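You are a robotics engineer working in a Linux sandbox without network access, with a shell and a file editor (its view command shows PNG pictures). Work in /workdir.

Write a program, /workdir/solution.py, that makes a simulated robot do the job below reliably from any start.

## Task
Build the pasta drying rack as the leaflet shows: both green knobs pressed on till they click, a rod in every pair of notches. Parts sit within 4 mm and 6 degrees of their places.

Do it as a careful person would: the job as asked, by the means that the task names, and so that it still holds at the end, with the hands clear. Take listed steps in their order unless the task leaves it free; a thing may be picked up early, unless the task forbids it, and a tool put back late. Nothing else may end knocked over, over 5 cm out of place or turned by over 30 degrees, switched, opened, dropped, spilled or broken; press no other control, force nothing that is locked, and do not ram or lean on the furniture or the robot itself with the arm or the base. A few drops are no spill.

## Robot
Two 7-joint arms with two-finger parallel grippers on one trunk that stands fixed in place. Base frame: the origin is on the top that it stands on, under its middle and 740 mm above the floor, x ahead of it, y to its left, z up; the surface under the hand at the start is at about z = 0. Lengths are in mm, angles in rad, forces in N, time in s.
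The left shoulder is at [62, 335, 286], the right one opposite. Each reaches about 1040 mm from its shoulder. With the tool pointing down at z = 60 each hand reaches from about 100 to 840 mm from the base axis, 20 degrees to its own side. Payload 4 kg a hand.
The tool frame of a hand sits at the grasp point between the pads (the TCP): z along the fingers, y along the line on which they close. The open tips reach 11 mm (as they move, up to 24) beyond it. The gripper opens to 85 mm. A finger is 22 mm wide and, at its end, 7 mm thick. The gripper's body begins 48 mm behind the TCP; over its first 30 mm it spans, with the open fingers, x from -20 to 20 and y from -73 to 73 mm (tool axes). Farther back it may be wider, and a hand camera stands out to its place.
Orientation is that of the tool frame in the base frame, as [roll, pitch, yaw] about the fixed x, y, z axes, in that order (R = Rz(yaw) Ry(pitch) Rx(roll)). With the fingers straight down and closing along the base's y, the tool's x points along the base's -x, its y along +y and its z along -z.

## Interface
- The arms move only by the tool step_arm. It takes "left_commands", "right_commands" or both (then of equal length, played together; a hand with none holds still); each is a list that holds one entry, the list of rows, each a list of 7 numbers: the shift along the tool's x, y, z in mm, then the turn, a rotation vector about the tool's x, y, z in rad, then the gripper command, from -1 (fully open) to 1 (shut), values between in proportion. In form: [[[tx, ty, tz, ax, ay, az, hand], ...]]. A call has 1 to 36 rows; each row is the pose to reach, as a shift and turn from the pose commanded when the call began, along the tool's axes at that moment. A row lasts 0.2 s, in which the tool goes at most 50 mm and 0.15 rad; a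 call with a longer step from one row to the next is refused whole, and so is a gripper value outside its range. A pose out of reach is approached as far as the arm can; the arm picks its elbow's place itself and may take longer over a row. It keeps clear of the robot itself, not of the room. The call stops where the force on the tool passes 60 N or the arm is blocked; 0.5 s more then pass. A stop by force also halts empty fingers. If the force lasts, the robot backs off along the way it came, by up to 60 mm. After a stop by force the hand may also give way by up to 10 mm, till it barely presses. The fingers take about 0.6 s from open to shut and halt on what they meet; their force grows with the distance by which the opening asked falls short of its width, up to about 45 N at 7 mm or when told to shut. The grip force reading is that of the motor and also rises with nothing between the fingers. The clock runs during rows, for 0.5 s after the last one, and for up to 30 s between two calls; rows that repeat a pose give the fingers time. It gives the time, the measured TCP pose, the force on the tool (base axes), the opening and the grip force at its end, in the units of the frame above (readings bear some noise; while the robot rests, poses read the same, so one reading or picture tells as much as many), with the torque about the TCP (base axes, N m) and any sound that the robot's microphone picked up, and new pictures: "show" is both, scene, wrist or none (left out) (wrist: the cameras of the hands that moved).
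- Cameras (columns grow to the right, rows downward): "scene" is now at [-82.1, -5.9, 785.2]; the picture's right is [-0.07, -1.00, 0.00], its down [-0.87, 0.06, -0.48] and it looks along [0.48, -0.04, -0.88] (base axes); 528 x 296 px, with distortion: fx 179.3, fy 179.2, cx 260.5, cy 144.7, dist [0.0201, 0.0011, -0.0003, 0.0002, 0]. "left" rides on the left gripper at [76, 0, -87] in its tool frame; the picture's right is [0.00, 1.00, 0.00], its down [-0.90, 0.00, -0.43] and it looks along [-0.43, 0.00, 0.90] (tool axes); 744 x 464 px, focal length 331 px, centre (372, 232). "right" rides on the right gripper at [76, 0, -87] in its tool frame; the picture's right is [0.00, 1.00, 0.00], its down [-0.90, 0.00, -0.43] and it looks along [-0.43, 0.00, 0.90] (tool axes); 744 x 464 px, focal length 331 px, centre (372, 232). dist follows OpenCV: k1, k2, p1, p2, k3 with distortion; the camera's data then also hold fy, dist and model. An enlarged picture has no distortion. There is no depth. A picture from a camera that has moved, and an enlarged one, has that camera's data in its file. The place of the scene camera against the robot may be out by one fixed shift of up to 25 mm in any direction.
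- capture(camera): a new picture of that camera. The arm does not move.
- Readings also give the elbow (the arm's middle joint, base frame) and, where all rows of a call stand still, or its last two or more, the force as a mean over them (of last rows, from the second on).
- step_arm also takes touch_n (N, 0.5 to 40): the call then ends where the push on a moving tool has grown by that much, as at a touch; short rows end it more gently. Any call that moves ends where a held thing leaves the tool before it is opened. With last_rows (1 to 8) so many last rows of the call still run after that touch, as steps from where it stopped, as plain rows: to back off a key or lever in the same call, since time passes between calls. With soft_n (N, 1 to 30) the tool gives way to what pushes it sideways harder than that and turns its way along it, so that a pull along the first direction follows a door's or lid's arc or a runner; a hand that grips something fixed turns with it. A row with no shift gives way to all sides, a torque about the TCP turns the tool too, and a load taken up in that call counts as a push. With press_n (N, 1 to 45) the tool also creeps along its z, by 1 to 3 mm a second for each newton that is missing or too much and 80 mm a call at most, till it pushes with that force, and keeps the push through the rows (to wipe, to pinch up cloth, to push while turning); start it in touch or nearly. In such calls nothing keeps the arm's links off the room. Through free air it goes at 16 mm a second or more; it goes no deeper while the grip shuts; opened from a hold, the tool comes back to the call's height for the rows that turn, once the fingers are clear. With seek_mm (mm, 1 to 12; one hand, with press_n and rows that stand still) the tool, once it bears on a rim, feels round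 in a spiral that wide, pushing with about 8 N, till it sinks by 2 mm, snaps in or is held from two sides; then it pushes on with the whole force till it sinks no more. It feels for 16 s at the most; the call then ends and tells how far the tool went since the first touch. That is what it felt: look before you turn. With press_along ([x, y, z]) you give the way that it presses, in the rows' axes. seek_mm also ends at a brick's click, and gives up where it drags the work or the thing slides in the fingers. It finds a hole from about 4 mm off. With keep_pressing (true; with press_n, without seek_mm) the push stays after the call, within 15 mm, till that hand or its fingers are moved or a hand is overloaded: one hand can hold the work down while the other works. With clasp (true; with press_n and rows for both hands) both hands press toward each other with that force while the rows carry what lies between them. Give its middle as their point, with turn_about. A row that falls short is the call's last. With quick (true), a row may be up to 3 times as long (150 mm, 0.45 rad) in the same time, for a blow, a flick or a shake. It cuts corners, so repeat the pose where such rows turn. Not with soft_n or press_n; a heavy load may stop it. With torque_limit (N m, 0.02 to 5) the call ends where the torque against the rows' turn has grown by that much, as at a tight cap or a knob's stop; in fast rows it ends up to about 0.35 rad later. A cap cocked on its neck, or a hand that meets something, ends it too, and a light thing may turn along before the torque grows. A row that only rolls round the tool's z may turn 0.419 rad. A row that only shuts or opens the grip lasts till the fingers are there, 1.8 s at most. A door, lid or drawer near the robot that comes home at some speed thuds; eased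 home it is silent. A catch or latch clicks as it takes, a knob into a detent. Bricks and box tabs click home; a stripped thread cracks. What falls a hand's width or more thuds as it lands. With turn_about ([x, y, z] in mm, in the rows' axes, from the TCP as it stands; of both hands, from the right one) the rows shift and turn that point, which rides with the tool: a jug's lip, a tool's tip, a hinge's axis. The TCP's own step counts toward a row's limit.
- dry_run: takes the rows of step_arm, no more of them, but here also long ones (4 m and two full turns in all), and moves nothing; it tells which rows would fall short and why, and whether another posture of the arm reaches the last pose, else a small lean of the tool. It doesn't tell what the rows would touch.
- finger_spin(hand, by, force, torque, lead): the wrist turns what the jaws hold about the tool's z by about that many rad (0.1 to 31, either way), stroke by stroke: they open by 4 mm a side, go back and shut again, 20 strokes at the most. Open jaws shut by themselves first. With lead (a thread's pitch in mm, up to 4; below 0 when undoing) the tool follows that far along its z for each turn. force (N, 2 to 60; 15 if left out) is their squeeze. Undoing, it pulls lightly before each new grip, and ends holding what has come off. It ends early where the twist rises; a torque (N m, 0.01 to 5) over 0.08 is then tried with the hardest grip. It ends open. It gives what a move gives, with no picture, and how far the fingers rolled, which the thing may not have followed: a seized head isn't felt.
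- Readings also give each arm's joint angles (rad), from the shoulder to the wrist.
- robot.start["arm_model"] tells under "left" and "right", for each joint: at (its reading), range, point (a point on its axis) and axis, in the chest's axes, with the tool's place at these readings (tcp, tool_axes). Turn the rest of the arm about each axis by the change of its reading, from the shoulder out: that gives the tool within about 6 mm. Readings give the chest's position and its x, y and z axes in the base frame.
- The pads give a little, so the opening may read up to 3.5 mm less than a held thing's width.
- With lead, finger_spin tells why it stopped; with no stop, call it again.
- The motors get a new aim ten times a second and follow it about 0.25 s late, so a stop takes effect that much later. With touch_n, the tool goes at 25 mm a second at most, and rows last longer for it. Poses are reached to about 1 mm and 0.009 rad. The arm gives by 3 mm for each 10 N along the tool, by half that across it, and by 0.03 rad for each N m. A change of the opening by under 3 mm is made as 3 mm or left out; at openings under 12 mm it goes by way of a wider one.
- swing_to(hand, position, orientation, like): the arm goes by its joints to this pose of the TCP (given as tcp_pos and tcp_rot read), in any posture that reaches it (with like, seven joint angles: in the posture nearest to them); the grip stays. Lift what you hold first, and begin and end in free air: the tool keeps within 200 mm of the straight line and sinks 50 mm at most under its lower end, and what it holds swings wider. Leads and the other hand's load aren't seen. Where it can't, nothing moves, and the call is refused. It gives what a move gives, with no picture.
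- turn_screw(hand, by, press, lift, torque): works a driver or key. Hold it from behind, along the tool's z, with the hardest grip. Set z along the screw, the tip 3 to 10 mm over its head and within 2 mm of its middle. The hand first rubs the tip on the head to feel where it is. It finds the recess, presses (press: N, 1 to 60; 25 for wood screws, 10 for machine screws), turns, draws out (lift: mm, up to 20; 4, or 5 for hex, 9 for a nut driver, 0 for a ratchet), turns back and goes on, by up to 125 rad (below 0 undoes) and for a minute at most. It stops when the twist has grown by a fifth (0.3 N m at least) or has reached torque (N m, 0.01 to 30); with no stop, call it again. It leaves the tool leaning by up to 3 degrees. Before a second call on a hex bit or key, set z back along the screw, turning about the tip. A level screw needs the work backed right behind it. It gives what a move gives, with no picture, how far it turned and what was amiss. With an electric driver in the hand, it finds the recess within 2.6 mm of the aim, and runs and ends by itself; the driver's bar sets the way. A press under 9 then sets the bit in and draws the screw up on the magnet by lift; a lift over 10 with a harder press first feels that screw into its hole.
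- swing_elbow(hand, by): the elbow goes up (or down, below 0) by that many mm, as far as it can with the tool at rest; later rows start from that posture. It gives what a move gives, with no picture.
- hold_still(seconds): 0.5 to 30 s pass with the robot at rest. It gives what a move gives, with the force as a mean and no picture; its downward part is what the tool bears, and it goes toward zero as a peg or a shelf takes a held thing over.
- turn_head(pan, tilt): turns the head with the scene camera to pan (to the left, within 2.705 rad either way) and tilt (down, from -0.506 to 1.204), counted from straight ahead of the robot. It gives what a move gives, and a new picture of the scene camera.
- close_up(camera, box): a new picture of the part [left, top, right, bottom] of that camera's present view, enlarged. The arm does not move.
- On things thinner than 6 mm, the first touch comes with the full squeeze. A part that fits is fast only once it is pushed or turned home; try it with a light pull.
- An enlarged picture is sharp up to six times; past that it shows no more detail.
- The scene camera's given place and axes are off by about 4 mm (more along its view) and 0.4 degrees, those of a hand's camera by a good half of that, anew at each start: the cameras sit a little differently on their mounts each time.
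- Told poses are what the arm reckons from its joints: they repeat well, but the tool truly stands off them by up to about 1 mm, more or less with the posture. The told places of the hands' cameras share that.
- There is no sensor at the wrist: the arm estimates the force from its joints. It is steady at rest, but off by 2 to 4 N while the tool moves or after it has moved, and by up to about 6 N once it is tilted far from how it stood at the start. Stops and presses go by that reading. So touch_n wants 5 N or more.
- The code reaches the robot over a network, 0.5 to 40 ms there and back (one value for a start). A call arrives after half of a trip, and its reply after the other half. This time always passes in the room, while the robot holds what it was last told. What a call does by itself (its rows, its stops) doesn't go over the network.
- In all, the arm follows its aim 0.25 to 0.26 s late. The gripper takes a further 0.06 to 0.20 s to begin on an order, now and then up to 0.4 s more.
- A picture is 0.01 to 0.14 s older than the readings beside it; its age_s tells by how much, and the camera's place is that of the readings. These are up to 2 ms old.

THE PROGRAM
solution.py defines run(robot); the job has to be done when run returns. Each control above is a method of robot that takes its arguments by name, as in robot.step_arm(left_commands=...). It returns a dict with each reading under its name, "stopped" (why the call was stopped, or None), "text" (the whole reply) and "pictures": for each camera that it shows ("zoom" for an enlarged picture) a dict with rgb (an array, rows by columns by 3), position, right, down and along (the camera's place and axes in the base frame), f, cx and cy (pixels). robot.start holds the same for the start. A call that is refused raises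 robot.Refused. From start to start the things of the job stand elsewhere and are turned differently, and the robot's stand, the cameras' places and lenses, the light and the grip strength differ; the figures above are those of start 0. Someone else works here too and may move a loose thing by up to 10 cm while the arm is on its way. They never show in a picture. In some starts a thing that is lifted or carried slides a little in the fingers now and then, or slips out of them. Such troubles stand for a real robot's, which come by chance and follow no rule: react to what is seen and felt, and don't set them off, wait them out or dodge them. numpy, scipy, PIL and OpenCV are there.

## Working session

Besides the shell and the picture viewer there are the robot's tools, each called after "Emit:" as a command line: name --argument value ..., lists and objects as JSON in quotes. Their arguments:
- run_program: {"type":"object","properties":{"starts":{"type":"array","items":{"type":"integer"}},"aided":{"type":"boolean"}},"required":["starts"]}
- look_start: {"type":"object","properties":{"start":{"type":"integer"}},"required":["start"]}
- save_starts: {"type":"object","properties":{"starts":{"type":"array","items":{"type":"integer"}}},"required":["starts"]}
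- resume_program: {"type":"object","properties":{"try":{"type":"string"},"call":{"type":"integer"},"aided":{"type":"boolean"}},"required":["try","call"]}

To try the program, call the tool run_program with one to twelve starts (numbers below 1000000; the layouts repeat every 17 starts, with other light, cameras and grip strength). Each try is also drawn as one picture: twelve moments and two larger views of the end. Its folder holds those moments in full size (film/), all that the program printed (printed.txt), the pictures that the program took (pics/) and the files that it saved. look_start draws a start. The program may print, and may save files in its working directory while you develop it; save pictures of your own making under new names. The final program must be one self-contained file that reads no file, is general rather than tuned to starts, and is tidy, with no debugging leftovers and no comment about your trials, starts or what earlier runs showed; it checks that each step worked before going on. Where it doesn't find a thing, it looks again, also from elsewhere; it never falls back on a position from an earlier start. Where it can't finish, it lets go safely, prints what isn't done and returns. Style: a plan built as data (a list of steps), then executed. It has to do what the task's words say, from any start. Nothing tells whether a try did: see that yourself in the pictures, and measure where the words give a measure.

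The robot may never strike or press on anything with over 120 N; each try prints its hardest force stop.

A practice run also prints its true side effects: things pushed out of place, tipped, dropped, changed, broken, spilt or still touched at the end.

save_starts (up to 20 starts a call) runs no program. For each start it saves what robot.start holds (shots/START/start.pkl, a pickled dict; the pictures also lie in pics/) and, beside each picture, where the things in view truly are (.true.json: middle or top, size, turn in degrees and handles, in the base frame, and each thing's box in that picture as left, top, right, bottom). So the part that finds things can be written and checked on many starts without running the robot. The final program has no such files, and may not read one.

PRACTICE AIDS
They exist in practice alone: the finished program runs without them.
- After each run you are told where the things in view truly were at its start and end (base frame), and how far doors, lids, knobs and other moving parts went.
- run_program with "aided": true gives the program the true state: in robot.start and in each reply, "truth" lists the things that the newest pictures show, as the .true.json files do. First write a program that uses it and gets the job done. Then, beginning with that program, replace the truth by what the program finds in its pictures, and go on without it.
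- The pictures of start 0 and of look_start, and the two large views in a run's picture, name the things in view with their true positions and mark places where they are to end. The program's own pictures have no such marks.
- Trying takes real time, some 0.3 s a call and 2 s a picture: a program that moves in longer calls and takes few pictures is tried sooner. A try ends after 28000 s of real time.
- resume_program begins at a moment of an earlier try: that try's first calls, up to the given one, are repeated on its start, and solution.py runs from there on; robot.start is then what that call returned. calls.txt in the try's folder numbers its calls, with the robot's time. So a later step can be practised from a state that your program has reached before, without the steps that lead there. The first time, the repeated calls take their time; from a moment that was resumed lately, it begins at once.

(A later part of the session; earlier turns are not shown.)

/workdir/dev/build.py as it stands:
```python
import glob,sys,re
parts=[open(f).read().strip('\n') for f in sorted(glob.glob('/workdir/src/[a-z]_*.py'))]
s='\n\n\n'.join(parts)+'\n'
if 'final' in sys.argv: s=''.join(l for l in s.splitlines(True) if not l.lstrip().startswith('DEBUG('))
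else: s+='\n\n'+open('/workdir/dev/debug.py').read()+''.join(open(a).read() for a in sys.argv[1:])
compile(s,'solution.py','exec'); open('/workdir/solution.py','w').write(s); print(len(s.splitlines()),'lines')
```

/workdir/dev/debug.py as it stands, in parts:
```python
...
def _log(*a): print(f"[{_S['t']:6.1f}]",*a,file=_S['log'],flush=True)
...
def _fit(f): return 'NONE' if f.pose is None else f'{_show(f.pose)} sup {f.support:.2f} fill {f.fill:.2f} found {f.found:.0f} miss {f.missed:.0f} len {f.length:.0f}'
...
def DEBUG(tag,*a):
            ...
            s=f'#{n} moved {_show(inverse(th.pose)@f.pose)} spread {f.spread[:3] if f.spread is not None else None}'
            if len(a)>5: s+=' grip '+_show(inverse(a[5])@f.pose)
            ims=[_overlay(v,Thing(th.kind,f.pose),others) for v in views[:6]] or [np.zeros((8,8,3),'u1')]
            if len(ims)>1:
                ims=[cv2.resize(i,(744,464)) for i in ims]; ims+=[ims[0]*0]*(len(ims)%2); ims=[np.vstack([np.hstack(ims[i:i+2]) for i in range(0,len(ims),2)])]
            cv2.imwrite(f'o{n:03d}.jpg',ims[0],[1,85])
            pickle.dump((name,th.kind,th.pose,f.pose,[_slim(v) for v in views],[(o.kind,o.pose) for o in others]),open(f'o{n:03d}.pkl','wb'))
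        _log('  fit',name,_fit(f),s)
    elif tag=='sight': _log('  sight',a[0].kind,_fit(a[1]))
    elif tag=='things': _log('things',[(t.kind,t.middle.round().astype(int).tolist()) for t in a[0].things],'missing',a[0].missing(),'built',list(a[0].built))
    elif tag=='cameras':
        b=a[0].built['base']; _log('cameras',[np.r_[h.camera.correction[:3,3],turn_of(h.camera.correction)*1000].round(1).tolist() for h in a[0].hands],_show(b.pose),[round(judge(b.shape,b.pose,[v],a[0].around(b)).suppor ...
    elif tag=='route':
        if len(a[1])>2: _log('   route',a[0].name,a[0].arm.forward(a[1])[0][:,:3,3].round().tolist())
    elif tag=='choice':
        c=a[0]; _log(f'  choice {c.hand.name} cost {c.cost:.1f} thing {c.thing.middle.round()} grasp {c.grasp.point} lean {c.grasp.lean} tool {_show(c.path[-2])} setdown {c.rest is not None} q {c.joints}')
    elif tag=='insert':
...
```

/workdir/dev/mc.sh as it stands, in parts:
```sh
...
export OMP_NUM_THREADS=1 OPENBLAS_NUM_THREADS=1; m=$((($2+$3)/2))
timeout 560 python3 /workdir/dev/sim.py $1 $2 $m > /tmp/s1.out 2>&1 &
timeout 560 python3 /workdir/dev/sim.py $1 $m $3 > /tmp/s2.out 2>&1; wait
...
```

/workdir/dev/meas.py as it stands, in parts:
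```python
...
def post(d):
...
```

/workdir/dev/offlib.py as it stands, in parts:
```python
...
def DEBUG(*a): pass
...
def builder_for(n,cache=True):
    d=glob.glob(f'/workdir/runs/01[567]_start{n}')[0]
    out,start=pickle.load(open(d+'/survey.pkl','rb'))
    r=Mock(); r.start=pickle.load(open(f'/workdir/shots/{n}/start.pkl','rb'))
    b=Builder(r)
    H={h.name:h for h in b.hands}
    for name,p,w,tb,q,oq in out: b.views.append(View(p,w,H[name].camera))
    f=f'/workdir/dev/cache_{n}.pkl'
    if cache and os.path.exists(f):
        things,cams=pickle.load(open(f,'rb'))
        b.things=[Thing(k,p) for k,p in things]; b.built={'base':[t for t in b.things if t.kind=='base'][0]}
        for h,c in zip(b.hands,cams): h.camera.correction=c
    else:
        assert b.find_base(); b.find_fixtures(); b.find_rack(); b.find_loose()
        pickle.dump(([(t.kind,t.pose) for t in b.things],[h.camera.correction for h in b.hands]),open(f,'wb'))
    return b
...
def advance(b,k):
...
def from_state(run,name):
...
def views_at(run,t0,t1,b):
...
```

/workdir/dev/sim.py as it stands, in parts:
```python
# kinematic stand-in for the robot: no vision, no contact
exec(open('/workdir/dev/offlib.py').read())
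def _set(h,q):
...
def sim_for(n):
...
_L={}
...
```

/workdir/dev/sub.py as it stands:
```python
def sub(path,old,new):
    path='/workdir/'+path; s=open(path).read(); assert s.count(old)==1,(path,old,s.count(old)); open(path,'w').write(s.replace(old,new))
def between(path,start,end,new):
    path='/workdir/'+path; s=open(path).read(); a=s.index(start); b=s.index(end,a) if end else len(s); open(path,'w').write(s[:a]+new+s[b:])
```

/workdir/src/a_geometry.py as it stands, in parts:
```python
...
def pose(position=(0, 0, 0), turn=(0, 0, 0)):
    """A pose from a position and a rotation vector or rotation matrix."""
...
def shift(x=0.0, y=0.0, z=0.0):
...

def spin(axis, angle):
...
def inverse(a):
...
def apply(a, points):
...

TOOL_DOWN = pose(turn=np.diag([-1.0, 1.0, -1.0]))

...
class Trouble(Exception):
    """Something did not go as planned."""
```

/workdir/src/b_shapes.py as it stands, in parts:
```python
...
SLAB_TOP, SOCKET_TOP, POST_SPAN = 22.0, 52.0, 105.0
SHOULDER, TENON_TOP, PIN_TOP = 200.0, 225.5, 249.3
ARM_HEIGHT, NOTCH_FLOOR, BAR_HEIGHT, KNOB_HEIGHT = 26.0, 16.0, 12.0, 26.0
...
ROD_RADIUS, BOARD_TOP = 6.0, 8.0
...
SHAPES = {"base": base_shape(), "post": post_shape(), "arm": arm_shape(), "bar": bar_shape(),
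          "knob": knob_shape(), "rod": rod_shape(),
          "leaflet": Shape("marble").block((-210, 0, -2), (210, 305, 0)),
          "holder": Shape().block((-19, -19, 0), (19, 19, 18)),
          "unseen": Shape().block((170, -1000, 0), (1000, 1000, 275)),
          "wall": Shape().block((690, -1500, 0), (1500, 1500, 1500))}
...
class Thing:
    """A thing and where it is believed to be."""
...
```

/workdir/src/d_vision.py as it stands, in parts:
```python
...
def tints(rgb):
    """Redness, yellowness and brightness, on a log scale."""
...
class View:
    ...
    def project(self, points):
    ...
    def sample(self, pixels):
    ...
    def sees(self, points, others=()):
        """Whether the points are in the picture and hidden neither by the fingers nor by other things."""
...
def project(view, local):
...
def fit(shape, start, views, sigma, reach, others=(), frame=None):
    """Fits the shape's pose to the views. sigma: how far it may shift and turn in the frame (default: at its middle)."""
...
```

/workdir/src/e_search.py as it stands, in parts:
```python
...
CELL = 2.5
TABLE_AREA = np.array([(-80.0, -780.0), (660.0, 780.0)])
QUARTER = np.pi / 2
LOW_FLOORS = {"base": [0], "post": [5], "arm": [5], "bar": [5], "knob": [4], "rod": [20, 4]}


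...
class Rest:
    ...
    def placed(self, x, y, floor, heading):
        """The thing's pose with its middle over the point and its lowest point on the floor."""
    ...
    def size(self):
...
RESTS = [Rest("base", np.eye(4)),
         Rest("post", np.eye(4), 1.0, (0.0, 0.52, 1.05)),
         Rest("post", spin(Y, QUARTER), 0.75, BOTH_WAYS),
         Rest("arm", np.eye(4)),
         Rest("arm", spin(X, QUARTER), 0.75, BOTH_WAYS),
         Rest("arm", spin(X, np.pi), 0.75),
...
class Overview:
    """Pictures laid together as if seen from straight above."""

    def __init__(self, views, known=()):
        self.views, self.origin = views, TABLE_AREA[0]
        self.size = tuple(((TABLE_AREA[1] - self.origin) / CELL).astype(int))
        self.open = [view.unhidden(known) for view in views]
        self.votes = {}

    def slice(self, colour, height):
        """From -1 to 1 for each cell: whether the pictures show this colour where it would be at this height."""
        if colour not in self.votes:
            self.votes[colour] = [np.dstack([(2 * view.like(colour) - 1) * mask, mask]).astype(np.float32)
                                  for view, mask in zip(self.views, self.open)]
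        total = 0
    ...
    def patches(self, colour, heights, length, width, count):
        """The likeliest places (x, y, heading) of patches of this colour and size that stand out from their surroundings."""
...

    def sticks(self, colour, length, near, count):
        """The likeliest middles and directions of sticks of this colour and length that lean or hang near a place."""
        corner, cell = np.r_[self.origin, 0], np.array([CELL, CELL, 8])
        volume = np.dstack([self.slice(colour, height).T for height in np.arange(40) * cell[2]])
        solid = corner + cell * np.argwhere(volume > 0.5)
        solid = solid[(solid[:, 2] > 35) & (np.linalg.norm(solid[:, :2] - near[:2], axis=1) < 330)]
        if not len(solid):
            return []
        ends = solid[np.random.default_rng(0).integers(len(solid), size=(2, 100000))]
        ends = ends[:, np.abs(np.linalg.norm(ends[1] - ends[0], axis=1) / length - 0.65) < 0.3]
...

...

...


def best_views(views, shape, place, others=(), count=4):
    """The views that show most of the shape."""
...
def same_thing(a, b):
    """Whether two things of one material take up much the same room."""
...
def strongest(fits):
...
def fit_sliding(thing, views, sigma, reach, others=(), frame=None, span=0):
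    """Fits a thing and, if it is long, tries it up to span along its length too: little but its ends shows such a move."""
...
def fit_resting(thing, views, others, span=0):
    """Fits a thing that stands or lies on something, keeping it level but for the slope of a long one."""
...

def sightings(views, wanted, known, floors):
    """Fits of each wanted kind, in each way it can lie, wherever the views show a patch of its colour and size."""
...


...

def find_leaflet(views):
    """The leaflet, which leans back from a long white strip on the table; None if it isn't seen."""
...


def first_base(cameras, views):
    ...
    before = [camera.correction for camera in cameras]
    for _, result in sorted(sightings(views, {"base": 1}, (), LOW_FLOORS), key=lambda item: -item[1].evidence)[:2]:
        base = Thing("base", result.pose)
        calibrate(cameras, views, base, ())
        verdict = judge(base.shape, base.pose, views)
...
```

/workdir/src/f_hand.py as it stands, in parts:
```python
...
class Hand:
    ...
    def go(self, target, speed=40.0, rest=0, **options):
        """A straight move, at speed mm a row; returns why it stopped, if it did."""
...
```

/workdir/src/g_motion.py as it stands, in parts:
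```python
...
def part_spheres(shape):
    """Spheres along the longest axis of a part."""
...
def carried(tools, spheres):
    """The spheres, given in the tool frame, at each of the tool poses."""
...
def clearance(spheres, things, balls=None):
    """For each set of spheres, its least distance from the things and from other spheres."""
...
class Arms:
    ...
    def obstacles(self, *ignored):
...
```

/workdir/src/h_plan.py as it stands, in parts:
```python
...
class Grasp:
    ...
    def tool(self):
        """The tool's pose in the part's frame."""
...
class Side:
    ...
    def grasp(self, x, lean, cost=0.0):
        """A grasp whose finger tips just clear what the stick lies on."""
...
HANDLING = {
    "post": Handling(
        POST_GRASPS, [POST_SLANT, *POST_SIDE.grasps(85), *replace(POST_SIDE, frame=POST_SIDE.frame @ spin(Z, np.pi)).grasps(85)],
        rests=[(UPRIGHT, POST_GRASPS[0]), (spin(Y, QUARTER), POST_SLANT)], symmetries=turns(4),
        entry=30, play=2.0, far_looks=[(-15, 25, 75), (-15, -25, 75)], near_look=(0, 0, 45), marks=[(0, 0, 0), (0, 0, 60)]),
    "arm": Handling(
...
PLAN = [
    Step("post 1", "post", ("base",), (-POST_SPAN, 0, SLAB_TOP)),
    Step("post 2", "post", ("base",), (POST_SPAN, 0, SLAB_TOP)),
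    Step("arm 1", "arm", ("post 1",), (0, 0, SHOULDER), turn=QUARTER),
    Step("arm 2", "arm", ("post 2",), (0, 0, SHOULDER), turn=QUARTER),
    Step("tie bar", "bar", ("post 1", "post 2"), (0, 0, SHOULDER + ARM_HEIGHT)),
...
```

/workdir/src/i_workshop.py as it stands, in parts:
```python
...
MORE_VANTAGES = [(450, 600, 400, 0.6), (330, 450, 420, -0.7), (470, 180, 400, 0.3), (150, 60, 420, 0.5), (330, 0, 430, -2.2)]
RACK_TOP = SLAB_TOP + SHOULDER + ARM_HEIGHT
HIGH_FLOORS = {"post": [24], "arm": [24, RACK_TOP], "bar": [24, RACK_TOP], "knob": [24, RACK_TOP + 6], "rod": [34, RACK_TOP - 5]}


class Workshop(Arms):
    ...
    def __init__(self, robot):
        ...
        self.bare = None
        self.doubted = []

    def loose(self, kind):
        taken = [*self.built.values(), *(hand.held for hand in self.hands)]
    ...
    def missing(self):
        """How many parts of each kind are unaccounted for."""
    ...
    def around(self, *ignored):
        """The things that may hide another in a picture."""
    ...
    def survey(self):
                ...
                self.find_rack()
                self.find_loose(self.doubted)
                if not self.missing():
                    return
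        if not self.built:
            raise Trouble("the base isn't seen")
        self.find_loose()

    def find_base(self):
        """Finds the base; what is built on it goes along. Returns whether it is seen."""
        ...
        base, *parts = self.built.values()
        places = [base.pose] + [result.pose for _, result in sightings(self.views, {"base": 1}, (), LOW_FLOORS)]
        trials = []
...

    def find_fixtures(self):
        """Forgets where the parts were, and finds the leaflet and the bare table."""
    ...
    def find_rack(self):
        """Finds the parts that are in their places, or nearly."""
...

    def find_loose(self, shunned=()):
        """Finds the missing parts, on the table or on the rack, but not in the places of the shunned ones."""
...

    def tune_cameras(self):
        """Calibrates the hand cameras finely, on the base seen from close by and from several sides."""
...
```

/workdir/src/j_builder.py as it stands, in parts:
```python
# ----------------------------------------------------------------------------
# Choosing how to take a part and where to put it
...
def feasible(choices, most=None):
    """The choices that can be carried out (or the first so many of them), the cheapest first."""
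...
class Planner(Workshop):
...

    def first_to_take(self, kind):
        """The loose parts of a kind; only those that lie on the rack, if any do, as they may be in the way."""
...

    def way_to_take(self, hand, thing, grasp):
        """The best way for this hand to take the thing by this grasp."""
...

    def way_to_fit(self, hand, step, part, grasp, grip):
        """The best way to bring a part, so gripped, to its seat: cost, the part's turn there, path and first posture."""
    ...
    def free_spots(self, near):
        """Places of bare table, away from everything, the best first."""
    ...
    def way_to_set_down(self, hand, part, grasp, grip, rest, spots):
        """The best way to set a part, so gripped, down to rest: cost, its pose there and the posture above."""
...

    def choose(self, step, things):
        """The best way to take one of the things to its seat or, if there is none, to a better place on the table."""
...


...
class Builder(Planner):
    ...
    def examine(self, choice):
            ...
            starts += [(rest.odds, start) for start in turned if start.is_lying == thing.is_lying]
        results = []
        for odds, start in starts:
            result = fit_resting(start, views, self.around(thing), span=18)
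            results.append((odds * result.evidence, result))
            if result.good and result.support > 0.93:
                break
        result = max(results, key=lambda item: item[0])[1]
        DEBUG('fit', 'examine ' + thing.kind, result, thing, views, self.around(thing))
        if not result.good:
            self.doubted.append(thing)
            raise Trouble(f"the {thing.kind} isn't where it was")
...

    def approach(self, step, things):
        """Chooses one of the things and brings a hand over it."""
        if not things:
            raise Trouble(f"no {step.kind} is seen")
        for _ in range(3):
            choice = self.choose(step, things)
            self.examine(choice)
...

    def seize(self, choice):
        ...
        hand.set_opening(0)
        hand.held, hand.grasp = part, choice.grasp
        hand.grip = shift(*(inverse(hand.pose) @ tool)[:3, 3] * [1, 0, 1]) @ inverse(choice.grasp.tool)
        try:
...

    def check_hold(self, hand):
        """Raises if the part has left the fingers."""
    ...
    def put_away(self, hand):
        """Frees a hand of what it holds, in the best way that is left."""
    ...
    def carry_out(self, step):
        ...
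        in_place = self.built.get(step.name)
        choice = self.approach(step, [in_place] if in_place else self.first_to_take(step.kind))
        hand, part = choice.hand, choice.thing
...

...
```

```bash
cd /workdir && cat > /tmp/e1.py <<'EOF'
exec(open('/workdir/dev/sub.py').read())
sub('src/a_geometry.py','''TOOL_DOWN = pose(turn''','''def frame_along(origin, axis):
    """A frame with its x along the axis and its y level."""
    return shift(*origin) @ spin(Z, np.arctan2(axis[1], axis[0])) @ spin(Y, -np.arctan2(axis[2], np.hypot(*axis[:2])))


TOOL_DOWN = pose(turn''')
sub('src/e_search.py','''LOW_FLOORS = {"base": [0], "post": [5], "arm": [5], "bar": [5], "knob": [4], "rod": [20, 4]}
''','''RACK_TOP = SLAB_TOP + SHOULDER + ARM_HEIGHT
LOW_FLOORS = {"base": [0], "post": [5], "arm": [5], "bar": [5], "knob": [4], "rod": [20, 4]}
HIGH_FLOORS = {"post": [24], "arm": [24, RACK_TOP], "bar": [24, RACK_TOP], "knob": [24, RACK_TOP + 6], "rod": [34, RACK_TOP - 5]}
''')
sub('src/i_workshop.py','''RACK_TOP = SLAB_TOP + SHOULDER + ARM_HEIGHT
HIGH_FLOORS = {"post": [24], "arm": [24, RACK_TOP], "bar": [24, RACK_TOP], "knob": [24, RACK_TOP + 6], "rod": [34, RACK_TOP - 5]}
''','')
sub('src/e_search.py','''    """Pictures laid together as if seen from straight above."""

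    def __init__(self, views, known=()):
        self.views, self.origin = views, TABLE_AREA[0]
        self.size = tuple(((TABLE_AREA[1] - self.origin) / CELL).astype(int))
''','''    """Pictures of an area, laid together as if seen from straight above. The known things are left out."""

    def __init__(self, views, known=(), area=TABLE_AREA):
        self.views, self.known, self.origin = views, known, area[0]
        self.size = tuple(((area[1] - area[0]) / CELL).astype(int))
''')
sub('src/e_search.py','''    def sticks(self, colour, length, near, count):
        """The likeliest middles and directions of sticks of this colour and length that lean or hang near a place."""''','''    def sticks(self, colour, length, count):
        """The likeliest middles and directions of sticks of this colour and length that lean or hang."""''')
sub('src/e_search.py','''        solid = solid[(solid[:, 2] > 35) & (np.linalg.norm(solid[:, :2] - near[:2], axis=1) < 330)]
''','''        solid = solid[solid[:, 2] > 35]
''')
between('src/e_search.py','def sightings(','def find_leaflet','''def fit_leaning(thing, views, others, reach):
    """Fits a long thing that may be tilted and rolled, as where it leans on something."""
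    return fit_sliding(thing, views, [6, 6, 6, 0.05, 0.06, 0.06], reach, others, frame_along(thing.middle, thing.axis), 48)


def is_notched(rod, views, others):
    """Whether what looks like a rod is light and dark by turns, as are the strips that the rods lie on."""
    points, steps = apply(rod.pose, np.outer(np.linspace(-120, 120, 61), X)), [0.0]
    for view in views:
        seen = view.sees(points, others)
        steps += list(np.diff(tints(view.sample(view.project(points)[None]))[0, seen, 2]))
    return np.median(np.abs(steps)) > 0.04


@dataclass
class Sighting:
    """A fit of a kind of thing, and how likely it is to lie like that."""
    kind: str
    odds: float
    fit: Fit


def resting(overview, wanted, floors, odds=1.0):
    """Sightings of each wanted kind, in each way it can lie, wherever there is a patch of its colour and size."""
    for rest in (rest for rest in RESTS if rest.kind in wanted):
        shape, (length, width, height) = SHAPES[rest.kind], rest.size
        for floor in floors[rest.kind]:
            heights = floor + height * np.array([0.25, 0.5, 0.75] if height > 50 else [0.6])
            for x, y, heading in overview.patches(shape.parts[0].colour, heights, length, width, wanted[rest.kind] + 3):
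                starts = [Thing(rest.kind, rest.placed(x, y, floor, heading + turn)) for turn in rest.headings]
                views = best_views(overview.views, shape, starts[0].pose, overview.known)
                for start in starts if views else ():
                    yield Sighting(rest.kind, odds * rest.odds, fit_resting(start, views, overview.known))


def leaning(overview, wanted, odds):
    """Sightings of each long kind that is wanted, wherever there is a slanting stick of its colour and length."""
    for kind in wanted:
        shape, rests = SHAPES[kind], [rest for rest in RESTS if rest.kind == kind and rest.size[0] > 100]
        for middle, axis in overview.sticks(shape.parts[0].colour, rests[0].size[0], wanted[kind] + 1) if rests else ():
            for rest, turn in ((rest, turn) for rest in rests for turn in rest.headings):
                start = Thing(kind, frame_along(middle, axis) @ rest.placed(0, 0, -rest.size[2] / 2, turn))
                views = best_views(overview.views, shape, start.pose, overview.known)
                yield Sighting(kind, odds * rest.odds, fit_leaning(start, views, overview.known, 9))


def likeliest(sightings, wanted, overview, doubted):
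    """The things, up to so many of each kind, that are best borne out. A place counts less each time it was doubted."""
    merit = {}
    for sighting in sorted(sightings, key=lambda sighting: -sighting.odds * sighting.fit.evidence):
        thing, result = Thing(sighting.kind, sighting.fit.pose), sighting.fit
        if result.support < 0.55 or result.fill < 0.3 or any(same_thing(thing, other) for other in [*overview.known, *merit]):
            continue
        if thing.kind != "rod" or not is_notched(thing, overview.views, overview.known):
            merit[thing] = result.support + 0.5 * sighting.odds - 0.3 * sum(same_thing(thing, other) for other in doubted)
            DEBUG('sight', thing, result, merit[thing])
    ranked = sorted(merit, key=merit.get, reverse=True)
    return [thing for kind, count in wanted.items() for thing in [t for t in ranked if t.kind == kind][:count]]


''')
sub('src/e_search.py','''    for _, result in sorted(sightings(views, {"base": 1}, (), LOW_FLOORS), key=lambda item: -item[1].evidence)[:2]:
        base = Thing("base", result.pose)
''','''    for sighting in sorted(resting(Overview(views), {"base": 1}, LOW_FLOORS), key=lambda sighting: -sighting.fit.evidence)[:2]:
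        base = Thing("base", sighting.fit.pose)
''')
sub('src/i_workshop.py','''[result.pose for _, result in sightings(self.views, {"base": 1}, (), LOW_FLOORS)]''','''[sighting.fit.pose for sighting in resting(Overview(self.views), {"base": 1}, LOW_FLOORS)]''')
between('src/i_workshop.py','    def find_loose(','    def tune_cameras','''    def find_loose(self, on_rack):
        """Finds the missing parts on the table and, if asked, on and against the rack. Returns whether all are surely found."""
        wanted, known = self.missing(), self.around()
        table = Overview(self.views, known)
        sightings = list(resting(table, wanted, LOW_FLOORS))
        if on_rack:
            rack = Overview(self.views, known, self.built["base"].middle[:2] + [[-300], [300]])
            sightings += [*resting(rack, wanted, HIGH_FLOORS, 0.8), *leaning(rack, wanted, 0.8)]
        found = likeliest(sightings, wanted, table, self.doubted)
        self.things += found
        if not any(thing.kind == "holder" for thing in self.things):
            self.things += [Thing("holder", shift(z=BOARD_TOP - post.bottom) @ post.pose) for post in self.loose("post") if post.axis[2] > 0.98]
        DEBUG('things', self)
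        return not self.missing() and not any(same_thing(*pair) for pair in itertools.product(found, self.doubted))

''')
sub('src/i_workshop.py','''                self.find_loose(self.doubted)
                if not self.missing():
                    return
        if not self.built:
            raise Trouble("the base isn't seen")
        self.find_loose()
''','''                if self.find_loose(on_rack=self.has_lifted or vantages is MORE_VANTAGES):
                    return
        if not self.built:
            raise Trouble("the base isn't seen")
''')
sub('src/i_workshop.py','''        self.doubted = []
''','''        self.doubted = []
        self.has_lifted = False
''')
sub('src/j_builder.py','''        hand.held, hand.grasp = part, choice.grasp
''','''        hand.held, hand.grasp, self.has_lifted = part, choice.grasp, True
''')
sub('src/j_builder.py','''        results = []
        for odds, start in starts:
            result = fit_resting(start, views, self.around(thing), span=18)
            results.append((odds * result.evidence, result))
            if result.good and result.support > 0.93:
                break
        result = max(results, key=lambda item: item[0])[1]
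        DEBUG('fit', 'examine ' + thing.kind, result, thing, views, self.around(thing))
        if not result.good:
''','''        results, others = [], self.around(thing)
        for odds, start in starts:
            result = fit_resting(start, views, others, span=18)
            results.append((odds * result.evidence, result))
            if result.good and result.support > 0.93:
                break
        result = max(results, key=lambda item: item[0])[1]
        if thing.is_long and result.support < 0.9:
            tilted = strongest(fit_leaning(Thing(thing.kind, start), views, others, 5) for start in (thing.pose, result.pose))
            result = tilted if tilted.support > result.support + 0.08 else result
        DEBUG('fit', 'examine ' + thing.kind, result, thing, views, others)
        if not result.good or (thing.kind == "rod" and is_notched(Thing("rod", result.pose), views, others)):
''')
sub('dev/debug.py',"_log('  sight',a[0].kind,_fit(a[1]))","_log('  sight',a[0].kind,_fit(a[1]),f'merit {a[2]:.2f}')")
sub('dev/offlib.py',"b.find_loose()","b.find_loose(False)")
EOF
python3 /tmp/e1.py && python3 dev/build.py && ls runs/021_start55 | head -30; ls runs/021_start55/state* runs/021_start57/state*
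```

```text
2206 lines
calls.txt
film
film.png
log.txt
o001.jpg
o001.pkl
o002.jpg
o002.pkl
o003.jpg
o003.pkl
o004.jpg
o004.pkl
o005.jpg
o005.pkl
o006.jpg
o006.pkl
o007.jpg
o007.pkl
o008.jpg
o008.pkl
o009.jpg
o009.pkl
o010.jpg
o010.pkl
o011.jpg
o011.pkl
o012.jpg
o012.pkl
o013.jpg
o013.pkl
runs/021_start55/state_0135.pkl
runs/021_start55/state_0182.pkl
runs/021_start55/state_0211.pkl
runs/021_start55/state_0303.pkl
runs/021_start55/state_0377.pkl
runs/021_start55/state_0400.pkl
runs/021_start55/state_0484.pkl
runs/021_start55/state_0562.pkl
runs/021_start55/state_0598.pkl
runs/021_start55/state_0642.pkl
runs/021_start55/state_0696.pkl
runs/021_start55/state_0737.pkl
runs/021_start55/state_0781.pkl
runs/021_start55/state_0832.pkl
runs/021_start55/state_0878.pkl
runs/021_start55/state_0914.pkl
runs/021_start55/state_1002.pkl
runs/021_start55/state_1051.pkl
runs/021_start55/state_1092.pkl
runs/021_start55/state_1101.pkl
runs/021_start55/state_1182.pkl
runs/021_start55/state_1203.pkl
runs/021_start55/state_1284.pkl
runs/021_start55/state_1336.pkl
runs/021_start55/state_1360.pkl
runs/021_start55/state_1517.pkl
runs/021_start55/state_1567.pkl
runs/021_start55/state_1580.pkl
runs/021_start55/state_1731.pkl
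runs/021_start55/state_1775.pkl
runs/021_start55/state_1850.pkl
runs/021_start57/state_0139.pkl
runs/021_start57/state_0185.pkl
runs/021_start57/state_0221.pkl
runs/021_start57/state_0270.pkl
runs/021_start57/state_0309.pkl
runs/021_start57/state_0336.pkl
runs/021_start57/state_0414.pkl
runs/021_start57/state_0480.pkl
runs/021_start57/state_0521.pkl
runs/021_start57/state_0558.pkl
runs/021_start57/state_0653.pkl
runs/021_start57/state_0727.pkl
runs/021_start57/state_0751.pkl
runs/021_start57/state_0831.pkl
runs/021_start57/state_0891.pkl
runs/021_start57/state_0936.pkl
runs/021_start57/state_0969.pkl
runs/021_start57/state_1045.pkl
runs/021_start57/state_1080.pkl
runs/021_start57/state_1238.pkl
runs/021_start57/state_1307.pkl
runs/021_start57/state_1352.pkl
runs/021_start57/state_1395.pkl
runs/021_start57/state_1481.pkl
runs/021_start57/state_1541.pkl
runs/021_start57/state_1577.pkl
runs/021_start57/state_1657.pkl
runs/021_start57/state_1700.pkl
runs/021_start57/state_1714.pkl
runs/021_start57/state_1802.pkl
runs/021_start57/state_1823.pkl
runs/021_start57/state_1909.pkl
runs/021_start57/state_1963.pkl
runs/021_start57/state_1974.pkl
runs/021_start57/state_2126.pkl
runs/021_start57/state_2177.pkl
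runs/021_start57/state_2332.pkl
runs/021_start57/state_2367.pkl
```

```bash
cd /workdir && cat dev/picsat.py | head -30; grep -h "TROUBLE\|\] things" runs/021_start55/log.txt | cut -c1-140 | head -30; cat > dev/resurvey.py <<'EOF'
exec(open('/workdir/dev/offlib.py').read())
import re,ast
SIGHTS=[]
def DEBUG(tag,*a):
    if tag=='sight': SIGHTS.append(a)
for run in sys.argv[1:]:
    lines=open(f'/workdir/runs/{run}/log.txt').read().splitlines()
    ev=[(float(l[1:7]),l[9:]) for l in lines if l[9:].startswith(('TROUBLE','things'))]
    for (t0,a),(t1,c) in zip(ev,ev[1:]):
        if not(a.startswith('TROUBLE') and c.startswith('things')): continue
        b=from_state(run,f'state_{int(t0):04d}.pkl')
        if any(h.held for h in b.hands): 
            for h in b.hands: h.held=None
        b.views=views_at(run,t0+1,t1+0.3,b)
        b.views=[v for v in b.views if v.tool[2,3]>330]
        c0=time.process_time(); SIGHTS.clear()
        ok=b.find_base(); b.find_fixtures(); b.find_rack(); want=b.missing(); c1=time.process_time(); n0=len(b.things); sure=b.find_loose(True)
        old=ast.literal_eval(c[7:c.index(' missing')])
        print(run,t0,a[8:50],len(b.views),'views',f'cpu {c1-c0:.0f}+{time.process_time()-c1:.0f}','sure',sure,'missing',b.missing(),flush=True)
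        new=[t for t in b.things[n0:] if t.kind!='holder']
        for th,f,m in SIGHTS:
            isold=any(k==th.kind and np.linalg.norm(th.middle-p)<12 for k,p in old)
            if (th in new)!=isold or (th not in new and m>1.1): print('      ','NEW' if th in new else 'rej','old' if isold else '---',th.kind,th.middle.round(),'axis',th.axis.round(2),f'sup {f.support:.2f} fill {f.fill:.2f} ev {f.evidence:.0f} merit {m:.2f}')
        for k,p in old:
            if k in HANDLING and not any(t.kind==k and np.linalg.norm(t.middle-p)<12 for t in b.things): print('       old only',k,p)
EOF
(OMP_NUM_THREADS=1 python3 dev/resurvey.py 021_start55 > /tmp/rs1.txt 2>&1 & OMP_NUM_THREADS=1 timeout 550 python3 dev/resurvey.py 021_start57 > /tmp/rs2.txt 2>&1; wait); cat /tmp/rs1.txt /tmp/rs2.txt
```

```text
import sys,glob,os,json,cv2,numpy as np
def pics_between(run,t0,t1):
    """files of the non-zoom captures between robot times"""
    d=f'/workdir/runs/{run}'; calls=[l.split() for l in open(d+'/calls.txt')]
    caps=[float(c[1]) for c in calls if c[3]=='capture']
    fs=[f for f in sorted(glob.glob(d+'/pics/*.png'),key=lambda f:int(os.path.basename(f).split('_')[0])) if f.endswith(('left.png','right.png')) and not os.path.basename(f).startswith('000')]
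    assert len(fs)>=len(caps)-1,(len(fs),len(caps))
    return [f for f,t in zip(fs,caps) if t0<=t<=t1]
if __name__=='__main__':
    fs=pics_between(sys.argv[1],float(sys.argv[2]),float(sys.argv[3])); print([os.path.basename(f) for f in fs])
    ims=[cv2.resize(cv2.imread(f),(496,309)) for f in fs][:16]; ims+=[ims[0]*0]*(-len(ims)%4)
    cv2.imwrite('/tmp/m.png',np.vstack([np.hstack(ims[i:i+4]) for i in range(0,len(ims),4)]))
[  51.2] things [('wall', [1095, 0, 750]), ('leaflet', [606, -25, 137]), ('base', [345, -35, 26]), ('post', [460, 295, 133]), ('post', [465,
[ 211.5] TROUBLE Trouble('a move fell short') ['_carry_out:2106', 'carry_out:1965', '_insert2:2110', 'insert:1890', 'align:1874', 'move:1016
[ 303.6] things [('wall', [1095, 0, 750]), ('holder', [460, 295, 17]), ('holder', [465, 369, 17]), ('leaflet', [607, -25, 137]), ('base', [3
[ 400.0] TROUBLE Trouble('the part has slipped out') ['_carry_out:2106', 'carry_out:1965', '_insert2:2110', 'insert:1885', 'sight:1861', 'tr
[ 484.9] things [('wall', [1095, 0, 750]), ('holder', [460, 295, 17]), ('holder', [465, 369, 17]), ('leaflet', [606, -25, 137]), ('base', [3
[ 914.6] TROUBLE Trouble('the part has slipped out') ['_carry_out:2106', 'carry_out:1965', '_insert2:2110', 'insert:1885', 'sight:1861', 'tr
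[1002.2] things [('wall', [1095, 0, 750]), ('holder', [460, 295, 17]), ('holder', [465, 369, 17]), ('leaflet', [605, -24, 133]), ('base', [3
[1101.2] TROUBLE Trouble("the rod isn't where it was") ['_carry_out:2106', 'carry_out:1956', 'approach:1789', 'examine:1780']
[1182.1] things [('wall', [1095, 0, 750]), ('holder', [460, 295, 17]), ('holder', [465, 369, 17]), ('leaflet', [605, -25, 133]), ('base', [3
[1203.5] TROUBLE Trouble("the rod isn't where it was") ['_carry_out:2106', 'carry_out:1956', 'approach:1789', 'examine:1780']
[1284.6] things [('wall', [1095, 0, 750]), ('holder', [460, 295, 17]), ('holder', [465, 369, 17]), ('leaflet', [605, -25, 133]), ('base', [3
[1360.0] TROUBLE Trouble("the rod isn't where it was") ['_carry_out:2106', 'carry_out:1956', 'approach:1789', 'examine:1780']
[1451.2] things [('wall', [1095, 0, 750]), ('holder', [460, 295, 17]), ('holder', [465, 369, 17]), ('leaflet', [606, -24, 133]), ('base', [3
[1517.2] things [('wall', [1095, 0, 750]), ('holder', [460, 295, 17]), ('holder', [465, 369, 17]), ('leaflet', [607, -25, 137]), ('base', [3
[1517.2] things [('wall', [1095, 0, 750]), ('holder', [460, 295, 17]), ('holder', [465, 369, 17]), ('leaflet', [607, -25, 137]), ('base', [3
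[1580.8] TROUBLE Trouble("the rod isn't where it was") ['_carry_out:2106', 'carry_out:1956', 'approach:1789', 'examine:1780']
[1660.9] things [('wall', [1095, 0, 750]), ('holder', [460, 295, 17]), ('holder', [465, 369, 17]), ('leaflet', [607, -25, 137]), ('base', [3
[1731.4] things [('wall', [1095, 0, 750]), ('holder', [460, 295, 17]), ('holder', [465, 369, 17]), ('leaflet', [605, -25, 133]), ('base', [3
[1731.4] things [('wall', [1095, 0, 750]), ('holder', [460, 295, 17]), ('holder', [465, 369, 17]), ('leaflet', [605, -25, 133]), ('base', [3
[1775.5] TROUBLE Trouble('the part has slipped out') ['_carry_out:2106', 'carry_out:1965', '_insert2:2110', 'insert:1885', 'sight:1861', 'tr
[1850.4] things [('wall', [1095, 0, 750]), ('holder', [460, 295, 17]), ('holder', [465, 369, 17]), ('leaflet', [607, -25, 137]), ('base', [3
[1995.6] things [('wall', [1095, 0, 750]), ('holder', [460, 295, 17]), ('holder', [465, 369, 17]), ('leaflet', [606, -25, 137]), ('base', [3
021_start55 211.5 Trouble('a move fell short') ['_carry_out: 14 views cpu 7+69 sure True missing {}
021_start55 400.0 Trouble('the part has slipped out') ['_car 14 views cpu 7+46 sure True missing {}
021_start55 914.6 Trouble('the part has slipped out') ['_car 14 views cpu 10+7 sure True missing {}
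       NEW --- rod [ 248. -174.  138.] axis [-0.   -0.32 -0.95] sup 0.99 fill 0.98 ev 996 merit 1.39
       old only rod [300, -275, 15]
021_start55 1101.2 Trouble("the rod isn't where it was") ['_c 14 views cpu 10+5 sure True missing {}
       NEW --- rod [ 248. -175.  138.] axis [-0.   -0.32 -0.95] sup 0.96 fill 0.98 ev 1002 merit 1.36
       old only rod [285, -456, 12]
021_start55 1203.5 Trouble("the rod isn't where it was") ['_c 14 views cpu 9+5 sure True missing {}
       NEW --- rod [ 248. -175.  138.] axis [-0.   -0.33 -0.95] sup 0.95 fill 0.97 ev 1085 merit 1.35
       old only rod [-74, -145, 250]
021_start55 1360.0 Trouble("the rod isn't where it was") ['_c 14 views cpu 10+6 sure True missing {}
       NEW --- rod [ 248. -175.  137.] axis [0.   0.33 0.94] sup 0.96 fill 0.99 ev 1037 merit 1.36
021_start55 1580.8 Trouble("the rod isn't where it was") ['_c 14 views cpu 9+5 sure True missing {}
       NEW --- rod [ 230. -170.  135.] axis [ 0.13 -0.36 -0.92] sup 0.99 fill 0.97 ev 983 merit 1.39
021_start55 1775.5 Trouble('the part has slipped out') ['_car 14 views cpu 10+6 sure True missing {}
021_start57 336.1 Trouble('the part has slipped out') ['_car 14 views cpu 11+24 sure True missing {}
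021_start57 558.7 Trouble("the post isn't where it was") ['_ 14 views cpu 11+14 sure True missing {}
021_start57 751.4 Trouble('the part has slipped out') ['_car 14 views cpu 11+9 sure True missing {}
021_start57 969.0 Trouble('the part has slipped out') ['_car 14 views cpu 10+8 sure True missing {}
       NEW --- rod [162. 147. 125.] axis [ 0.43 -0.07  0.9 ] sup 0.99 fill 1.00 ev 614 merit 1.39
       old only rod [-73, -133, 250]
021_start57 1080.3 Trouble("the rod isn't where it was") ['_c 14 views cpu 10+7 sure True missing {}
       NEW --- rod [162. 147. 125.] axis [-0.43  0.07 -0.9 ] sup 0.98 fill 1.00 ev 603 merit 1.38
021_start57 1395.9 Trouble('no rod is seen') ['_carry_out:210 14 views cpu 10+5 sure True missing {}
       NEW --- rod [163. 146. 126.] axis [ 0.43 -0.07  0.9 ] sup 0.98 fill 1.00 ev 607 merit 1.38
       old only rod [332, -210, 13]
021_start57 1577.6 Trouble('the part has slipped out') ['_car 14 views cpu 10+5 sure True missing {}
       NEW --- rod [163. 146. 126.] axis [-0.43  0.07 -0.9 ] sup 0.99 fill 1.00 ev 623 merit 1.39
       old only rod [358, -112, 15]
021_start57 1714.8 Trouble("the rod isn't where it was") ['_c 14 views cpu 11+5 sure True missing {}
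       NEW --- rod [163. 146. 126.] axis [ 0.43 -0.07  0.9 ] sup 0.98 fill 1.00 ev 616 merit 1.38
       old only rod [290, -279, 13]
021_start57 1823.4 Trouble("the rod isn't where it was") ['_c 14 views cpu 10+5 sure True missing {}
       NEW --- rod [162. 146. 125.] axis [-0.43  0.08 -0.9 ] sup 0.98 fill 1.00 ev 620 merit 1.38
       old only rod [-73, 216, 250]
021_start57 1974.5 Trouble("the rod isn't where it was") ['_c 14 views cpu 11+5 sure True missing {}
       NEW --- rod [163. 146. 126.] axis [ 0.43 -0.08  0.9 ] sup 0.97 fill 1.00 ev 585 merit 1.37
021_start57 2177.6 Trouble('a move fell short') ['_carry_out: 14 views cpu 10+5 sure True missing {}
       NEW --- rod [162. 146. 126.] axis [-0.43  0.08 -0.9 ] sup 0.97 fill 0.99 ev 606 merit 1.37
```

```bash
cd /workdir && cat > /tmp/e2.py <<'EOF'
exec(open('/workdir/dev/sub.py').read())
between('src/j_builder.py','    def first_to_take(','    def way_to_take','')
between('src/j_builder.py','    def choose(self, step, things):','# -------','''    def choices(self, step, things, fitting):
        """Ways to take one of the things to its seat or, if there is none, to a better place on the table."""
        handling = HANDLING[step.kind]
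        choices = feasible(replace(take, cost=take.cost + fitting[take.hand, take.grasp]) for take in self.takes(things, handling.grasps))
        takes = [] if choices else self.takes(things, handling.grasps + handling.shifts)
        spots = self.free_spots(takes[0].thing.middle) if takes else []
        for rest in handling.rests:
            costs = (self.way_to_set_down(take.hand, take.thing, take.grasp, inverse(take.grasp.tool), rest, spots)[0] for take in takes)
            choices = choices or feasible((replace(take, cost=take.cost + cost, rest=rest) for take, cost in zip(takes, costs)), 4)
        return choices

    def choose(self, step, things):
        """The best way to take one of the things. Those that lie on the rack come first, as they may be in the way."""
        fitting = {(hand, grasp): self.way_to_fit(hand, step, things[0], grasp, inverse(grasp.tool))[0]
                   for hand in self.hands for grasp in HANDLING[step.kind].grasps}
        on_rack = [thing for thing in things if clearance(carried(thing.pose[None], part_spheres(thing.shape)), self.built.values()) < 3]
        choices = self.choices(step, on_rack, fitting) or self.choices(step, things, fitting)
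        if not choices:
            raise Trouble(f"no {step.kind} can be taken")
        DEBUG('choice', choices[0])
        return choices[0]


''')
sub('src/j_builder.py','self.first_to_take(step.kind)','self.loose(step.kind)')
EOF
python3 /tmp/e2.py; grep -n "def choose" -A14 src/j_builder.py; cat dev/sim.py
```

```text
128:    def choose(self, step, things):
129-        """The best way to take one of the things. Those that lie on the rack come first, as they may be in the way."""
130-        fitting = {(hand, grasp): self.way_to_fit(hand, step, things[0], grasp, inverse(grasp.tool))[0]
131-                   for hand in self.hands for grasp in HANDLING[step.kind].grasps}
132-        on_rack = [thing for thing in things if clearance(carried(thing.pose[None], part_spheres(thing.shape)), self.built.values()) < 3]
133-        choices = self.choices(step, on_rack, fitting) or self.choices(step, things, fitting)
134-        if not choices:
135-            raise Trouble(f"no {step.kind} can be taken")
136-        DEBUG('choice', choices[0])
137-        return choices[0]
138-
139-
140-# ----------------------------------------------------------------------------
141-# Picking up, turning over and putting in place
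142-# ----------------------------------------------------------------------------
# kinematic stand-in for the robot: no vision, no contact
exec(open('/workdir/dev/offlib.py').read())
def _set(h,q):
    T=h.arm.forward(q[None])[0][0]; r=h.readings
    r[h.name+'_joint angles']=q.tolist(); r[h.name+'_tcp_pos']=T[:3,3].tolist(); r[h.name+'_tcp_rot']=Rotation.from_matrix(T[:3,:3]).as_euler('xyz').tolist()
def _call(h,control,**a):
    q=h.joints
    if control=='step_arm':
        for row in a[h.name+'_commands'][0]:
            j,ok=h.arm.polish((h.aim@pose(row[:3],row[3:6]))[None],q[None],rounds=5)
            if not ok[0] or min((j[0]-h.arm.low).min(),(h.arm.high-j[0]).min())<0: break
            q=j[0]
        h.readings[h.name+'_width']=max(h.opening,getattr(h,'simw',0) if h.opening==0 else 0)
    if control=='swing_to':
        q=h.arm.polish(pose(a['position'],Rotation.from_euler('xyz',a['orientation']).as_matrix())[None],np.array([a['like']]),rounds=10)[0][0]
    _set(h,q); return {'text':'','stopped':None}
Hand.call=_call
class Sim(Builder):
    def look(self,*a,**k): return []
    def examine(self,choice):
        self.park(self.other(choice.hand)); choice.hand.opening=choice.grasp.opening; choice.hand.simw=choice.grasp.width
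        for k in (0,1): self.travel(choice.hand,choice.path[k],None if k else choice.joints,list(choice.path[k+1:]))
        self.story.append(f'{choice.hand.name[0]}:{choice.grasp.point[0]:.0f},{choice.grasp.point[1]:.0f},{choice.grasp.lean:.2f}')
    def measure_grip(self,hand,views): hand.held.pose=hand.pose@hand.grip
    def measure_mates(self,*a): pass
    def press_home(self,hand,step): self.clicked.add(step.name)
    def confirm(self,hand,step,part): part.pose=step.goal(self.built); self.built[step.name]=part
def sim_for(n):
    o=builder_for(n); o.__class__=Sim; o.story=[]; o.views=[]
    for h in o.hands:
        T=tool_down((130,670*h.side,400),0.6*h.side); _set(h,o.postures(h,T[None,None])[0][0]); h.aim=h.pose; h.opening=24
    return o
import copy
_L={}
def scene(seed,kinds):
    r=np.random.default_rng(seed); n=int(r.integers(17))
    if n not in _L: _L[n]=sim_for(n)
    b=copy.deepcopy(_L[n]); kind=kinds[seed%len(kinds)]
    ks=[i for i,s in enumerate(PLAN) if s.kind==kind]; advance(b,ks[-1]); step=PLAN[ks[-1]]
    th=b.loose(kind)[0]; rests=[x for x in RESTS if x.kind==kind and x.odds>0.5]
    if kind=='post': rests=rests[1:]
    rest=rests[r.integers(len(rests))]; by=b.built['base'].pose[1,3]
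    while True:
        th.pose=rest.placed(r.uniform(90,545),by+r.uniform(-330,330),0,r.uniform(-np.pi,np.pi))
        sp=carried(th.pose[None],part_spheres(th.shape))
        if clearance(sp,b.obstacles(th),b.stands)[0]>-2 and sp[0,:,0].min()>-20 and sp[0,:,0].max()<545: break
    return b,step,th,n,RESTS.index(rest)
def trial(seed,kinds):
    b,step,th,n,ri=scene(seed,kinds); t0=time.time(); start=th.middle.round().astype(int).tolist(); hd=np.degrees(th.heading); errs=0
    for go in range(8):
        try: b.carry_out(step)
        except Trouble as e:
            b.story.append('!'+str(e)); b.setbacks+=1; errs+=1; b.back_off()
            for h in b.hands:
                with suppress(Trouble): b.park(h)
            if errs>=3 or 'can be taken' in str(e): break
        if b.is_done(step): break
    print('OK  ' if b.is_done(step) else 'FAIL',seed,step.kind,'rest',ri,'layout',n,start,f'{hd:.0f} {time.time()-t0:.0f}s',' '.join(b.story),flush=True)
if __name__=='__main__':
    kinds=sys.argv[1].split(',')
    for seed in (range(int(sys.argv[2]),int(sys.argv[3])) if sys.argv[2]!='s' else map(int,sys.argv[3:])): trial(seed,kinds)
```

```bash
cd /workdir && cat > /tmp/e3.py <<'EOF'
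exec(open('/workdir/dev/sub.py').read())
between('src/j_builder.py','    def choices(self, step, things, fitting):','# -------','''    def choices(self, step, things):
        """Ways to take one of the things to its seat or, if there is none, to a better place on the table."""
        handling = HANDLING[step.kind]
        fitting = {(hand, grasp): self.way_to_fit(hand, step, things[0], grasp, inverse(grasp.tool))[0]
                   for hand in self.hands for grasp in handling.grasps}
        if not np.isfinite(min(fitting.values())):
            return []
        choices = feasible(replace(take, cost=take.cost + fitting[take.hand, take.grasp]) for take in self.takes(things, handling.grasps))
        takes = [] if choices else self.takes(things, handling.grasps + handling.shifts)
        spots = self.free_spots(takes[0].thing.middle) if takes else []
        for rest in handling.rests:
            costs = (self.way_to_set_down(take.hand, take.thing, take.grasp, inverse(take.grasp.tool), rest, spots)[0] for take in takes)
            choices = choices or feasible((replace(take, cost=take.cost + cost, rest=rest) for take, cost in zip(takes, costs)), 4)
        return choices

    def choose(self, step, things):
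        """The best way to take one of the things. Those that lie on the rack come first, as they may be in the way."""
        on_rack = [thing for thing in things if clearance(carried(thing.pose[None], part_spheres(thing.shape)), self.built.values()) < 3]
        for group in filter(None, (on_rack, things)):
            for choice in self.choices(step, group):
                DEBUG('choice', choice)
                return choice
        raise Trouble(f"no {step.kind} is seen that can be taken to its seat")


''')
sub('src/j_builder.py','''        if not things:
            raise Trouble(f"no {step.kind} is seen")
        for _ in range(3):
''','''        for _ in range(3):
''')
sub('src/j_builder.py','''            with suppress(Trouble):
                self.check_hold(hand)
            if hand.pose[2, 3] < 360:
                hand.go(shift(z=60) @ hand.aim if hand.held else hand.aim @ shift(z=-60), touch_n=15)
            with suppress(Trouble):
                self.put_away(hand)
''','''            with suppress(Trouble):
                self.check_hold(hand)
            with suppress(Trouble):
                if hand.pose[2, 3] < 360:
                    hand.go(shift(z=60) @ hand.aim if hand.held else hand.aim @ shift(z=-60), touch_n=15)
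                self.put_away(hand)
''')
EOF
python3 /tmp/e3.py; python3 dev/build.py; cat >> dev/sim.py <<'EOF'
def lean_scene(seed,kinds):
    """a long part with its foot on the table, leaning on the rack"""
    r=np.random.default_rng(seed); n=int(r.integers(17))
    if n not in _L: _L[n]=sim_for(n)
    b=copy.deepcopy(_L[n]); kind=kinds[seed%len(kinds)]
    ks=[i for i,s in enumerate(PLAN) if s.kind==kind]; k=ks[r.integers(len(ks))]; advance(b,k); step=PLAN[k]
    th=b.loose(kind)[0]; rests=[x for x in RESTS if x.kind==kind and x.size[0]>100]; rest=rests[r.integers(len(rests))]
    base=b.built['base']; L=rest.size[0]
    while True:
        foot=np.r_[base.pose[:2,3]+r.uniform(-260,260,2),rest.size[2]/2]; hd=r.uniform(-np.pi,np.pi)
        if not 60<foot[0]<545: continue
        def at(el):
            ax=np.array([np.cos(hd)*np.cos(el),np.sin(hd)*np.cos(el),np.sin(el)])
            return frame_along(foot+ax*L/2,ax)@rest.placed(0,0,-rest.size[2]/2,flip)
        flip=rest.headings[r.integers(len(rest.headings))]
        for el in np.arange(1.45,0,-0.02):
            th.pose=at(el); sp=carried(th.pose[None],part_spheres(th.shape))
            if clearance(sp,list(b.built.values()))[0]<-1.5: break
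        if 0.08<el<1.35 and clearance(sp,[o for o in b.obstacles(th) if o not in b.built.values()],b.stands)[0]>0: break
    if len(b.loose(kind))>1:
        for o in b.loose(kind)[1:]: b.things.remove(o)
    return b,step,th,n,f'{RESTS.index(rest)} el {np.degrees(el):.0f}'
EOF
python3 - <<'EOF'
s=open('/workdir/dev/sim.py').read()
a=s.index("if __name__=='__main__':"); b=s.index('def lean_scene')
main=s[a:b]; s=s[:a]+s[b:]+"if os.environ.get('LEAN'): scene=lean_scene\n"+main
open('/workdir/dev/sim.py','w').write(s)
EOF
cat dev/mc.sh; LEAN=1 timeout 570 bash dev/mc.sh post,arm,bar,rod,rod 0 80
```

```text
2205 lines
#!/bin/bash
# mc.sh kinds from to
export OMP_NUM_THREADS=1 OPENBLAS_NUM_THREADS=1; m=$((($2+$3)/2))
timeout 560 python3 /workdir/dev/sim.py $1 $2 $m > /tmp/s1.out 2>&1 &
timeout 560 python3 /workdir/dev/sim.py $1 $m $3 > /tmp/s2.out 2>&1; wait
cat /tmp/s1.out /tmp/s2.out | awk '{print $1,$3}' | sort | uniq -c; grep -h "FAIL\|!\|Error" /tmp/s1.out /tmp/s2.out | cut -c1-220
      4 FAIL bar
      1 FAIL rod
     16 OK arm
     12 OK bar
     16 OK post
     31 OK rod
FAIL 3 rod rest 12 el 7 layout 13 [271, -93, 24] -8 97s l:-50,0,0.00 !there is no free way !there is no free way !there is no free way
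FAIL 7 bar rest 8 el 68 layout 16 [126, 269, 122] 3 1s !no bar is seen that can be taken to its seat
FAIL 17 bar rest 8 el 70 layout 12 [174, -30, 124] -47 1s !no bar is seen that can be taken to its seat
OK   22 bar rest 7 el 9 layout 13 [261, -157, 24] 55 44s l:-60,6,0.00 !there is no free way l:-30,6,0.00
OK   23 rod rest 12 el 5 layout 0 [210, -134, 18] -55 30s l:-50,0,0.00 !there is no free way l:-50,0,0.30
OK   41 arm rest 5 el 10 layout 11 [208, 37, 35] -55 40s l:-61,2,0.40 !there is no free way l:92,4,0.87 l:92,4,0.87 l:57,13,0.00
OK   51 arm rest 5 el 12 layout 6 [170, 23, 40] 103 25s l:0,3,-0.60 !there is no free way l:92,4,0.87 l:57,13,0.00
OK   53 rod rest 12 el 17 layout 12 [318, -65, 45] 156 17s r:-70,0,0.00 !there is no free way r:-50,0,0.00
FAIL 57 bar rest 8 el 54 layout 1 [188, -291, 109] 19 1s !no bar is seen that can be taken to its seat
FAIL 67 bar rest 7 el 23 layout 13 [290, -39, 54] -77 1s !no bar is seen that can be taken to its seat
```

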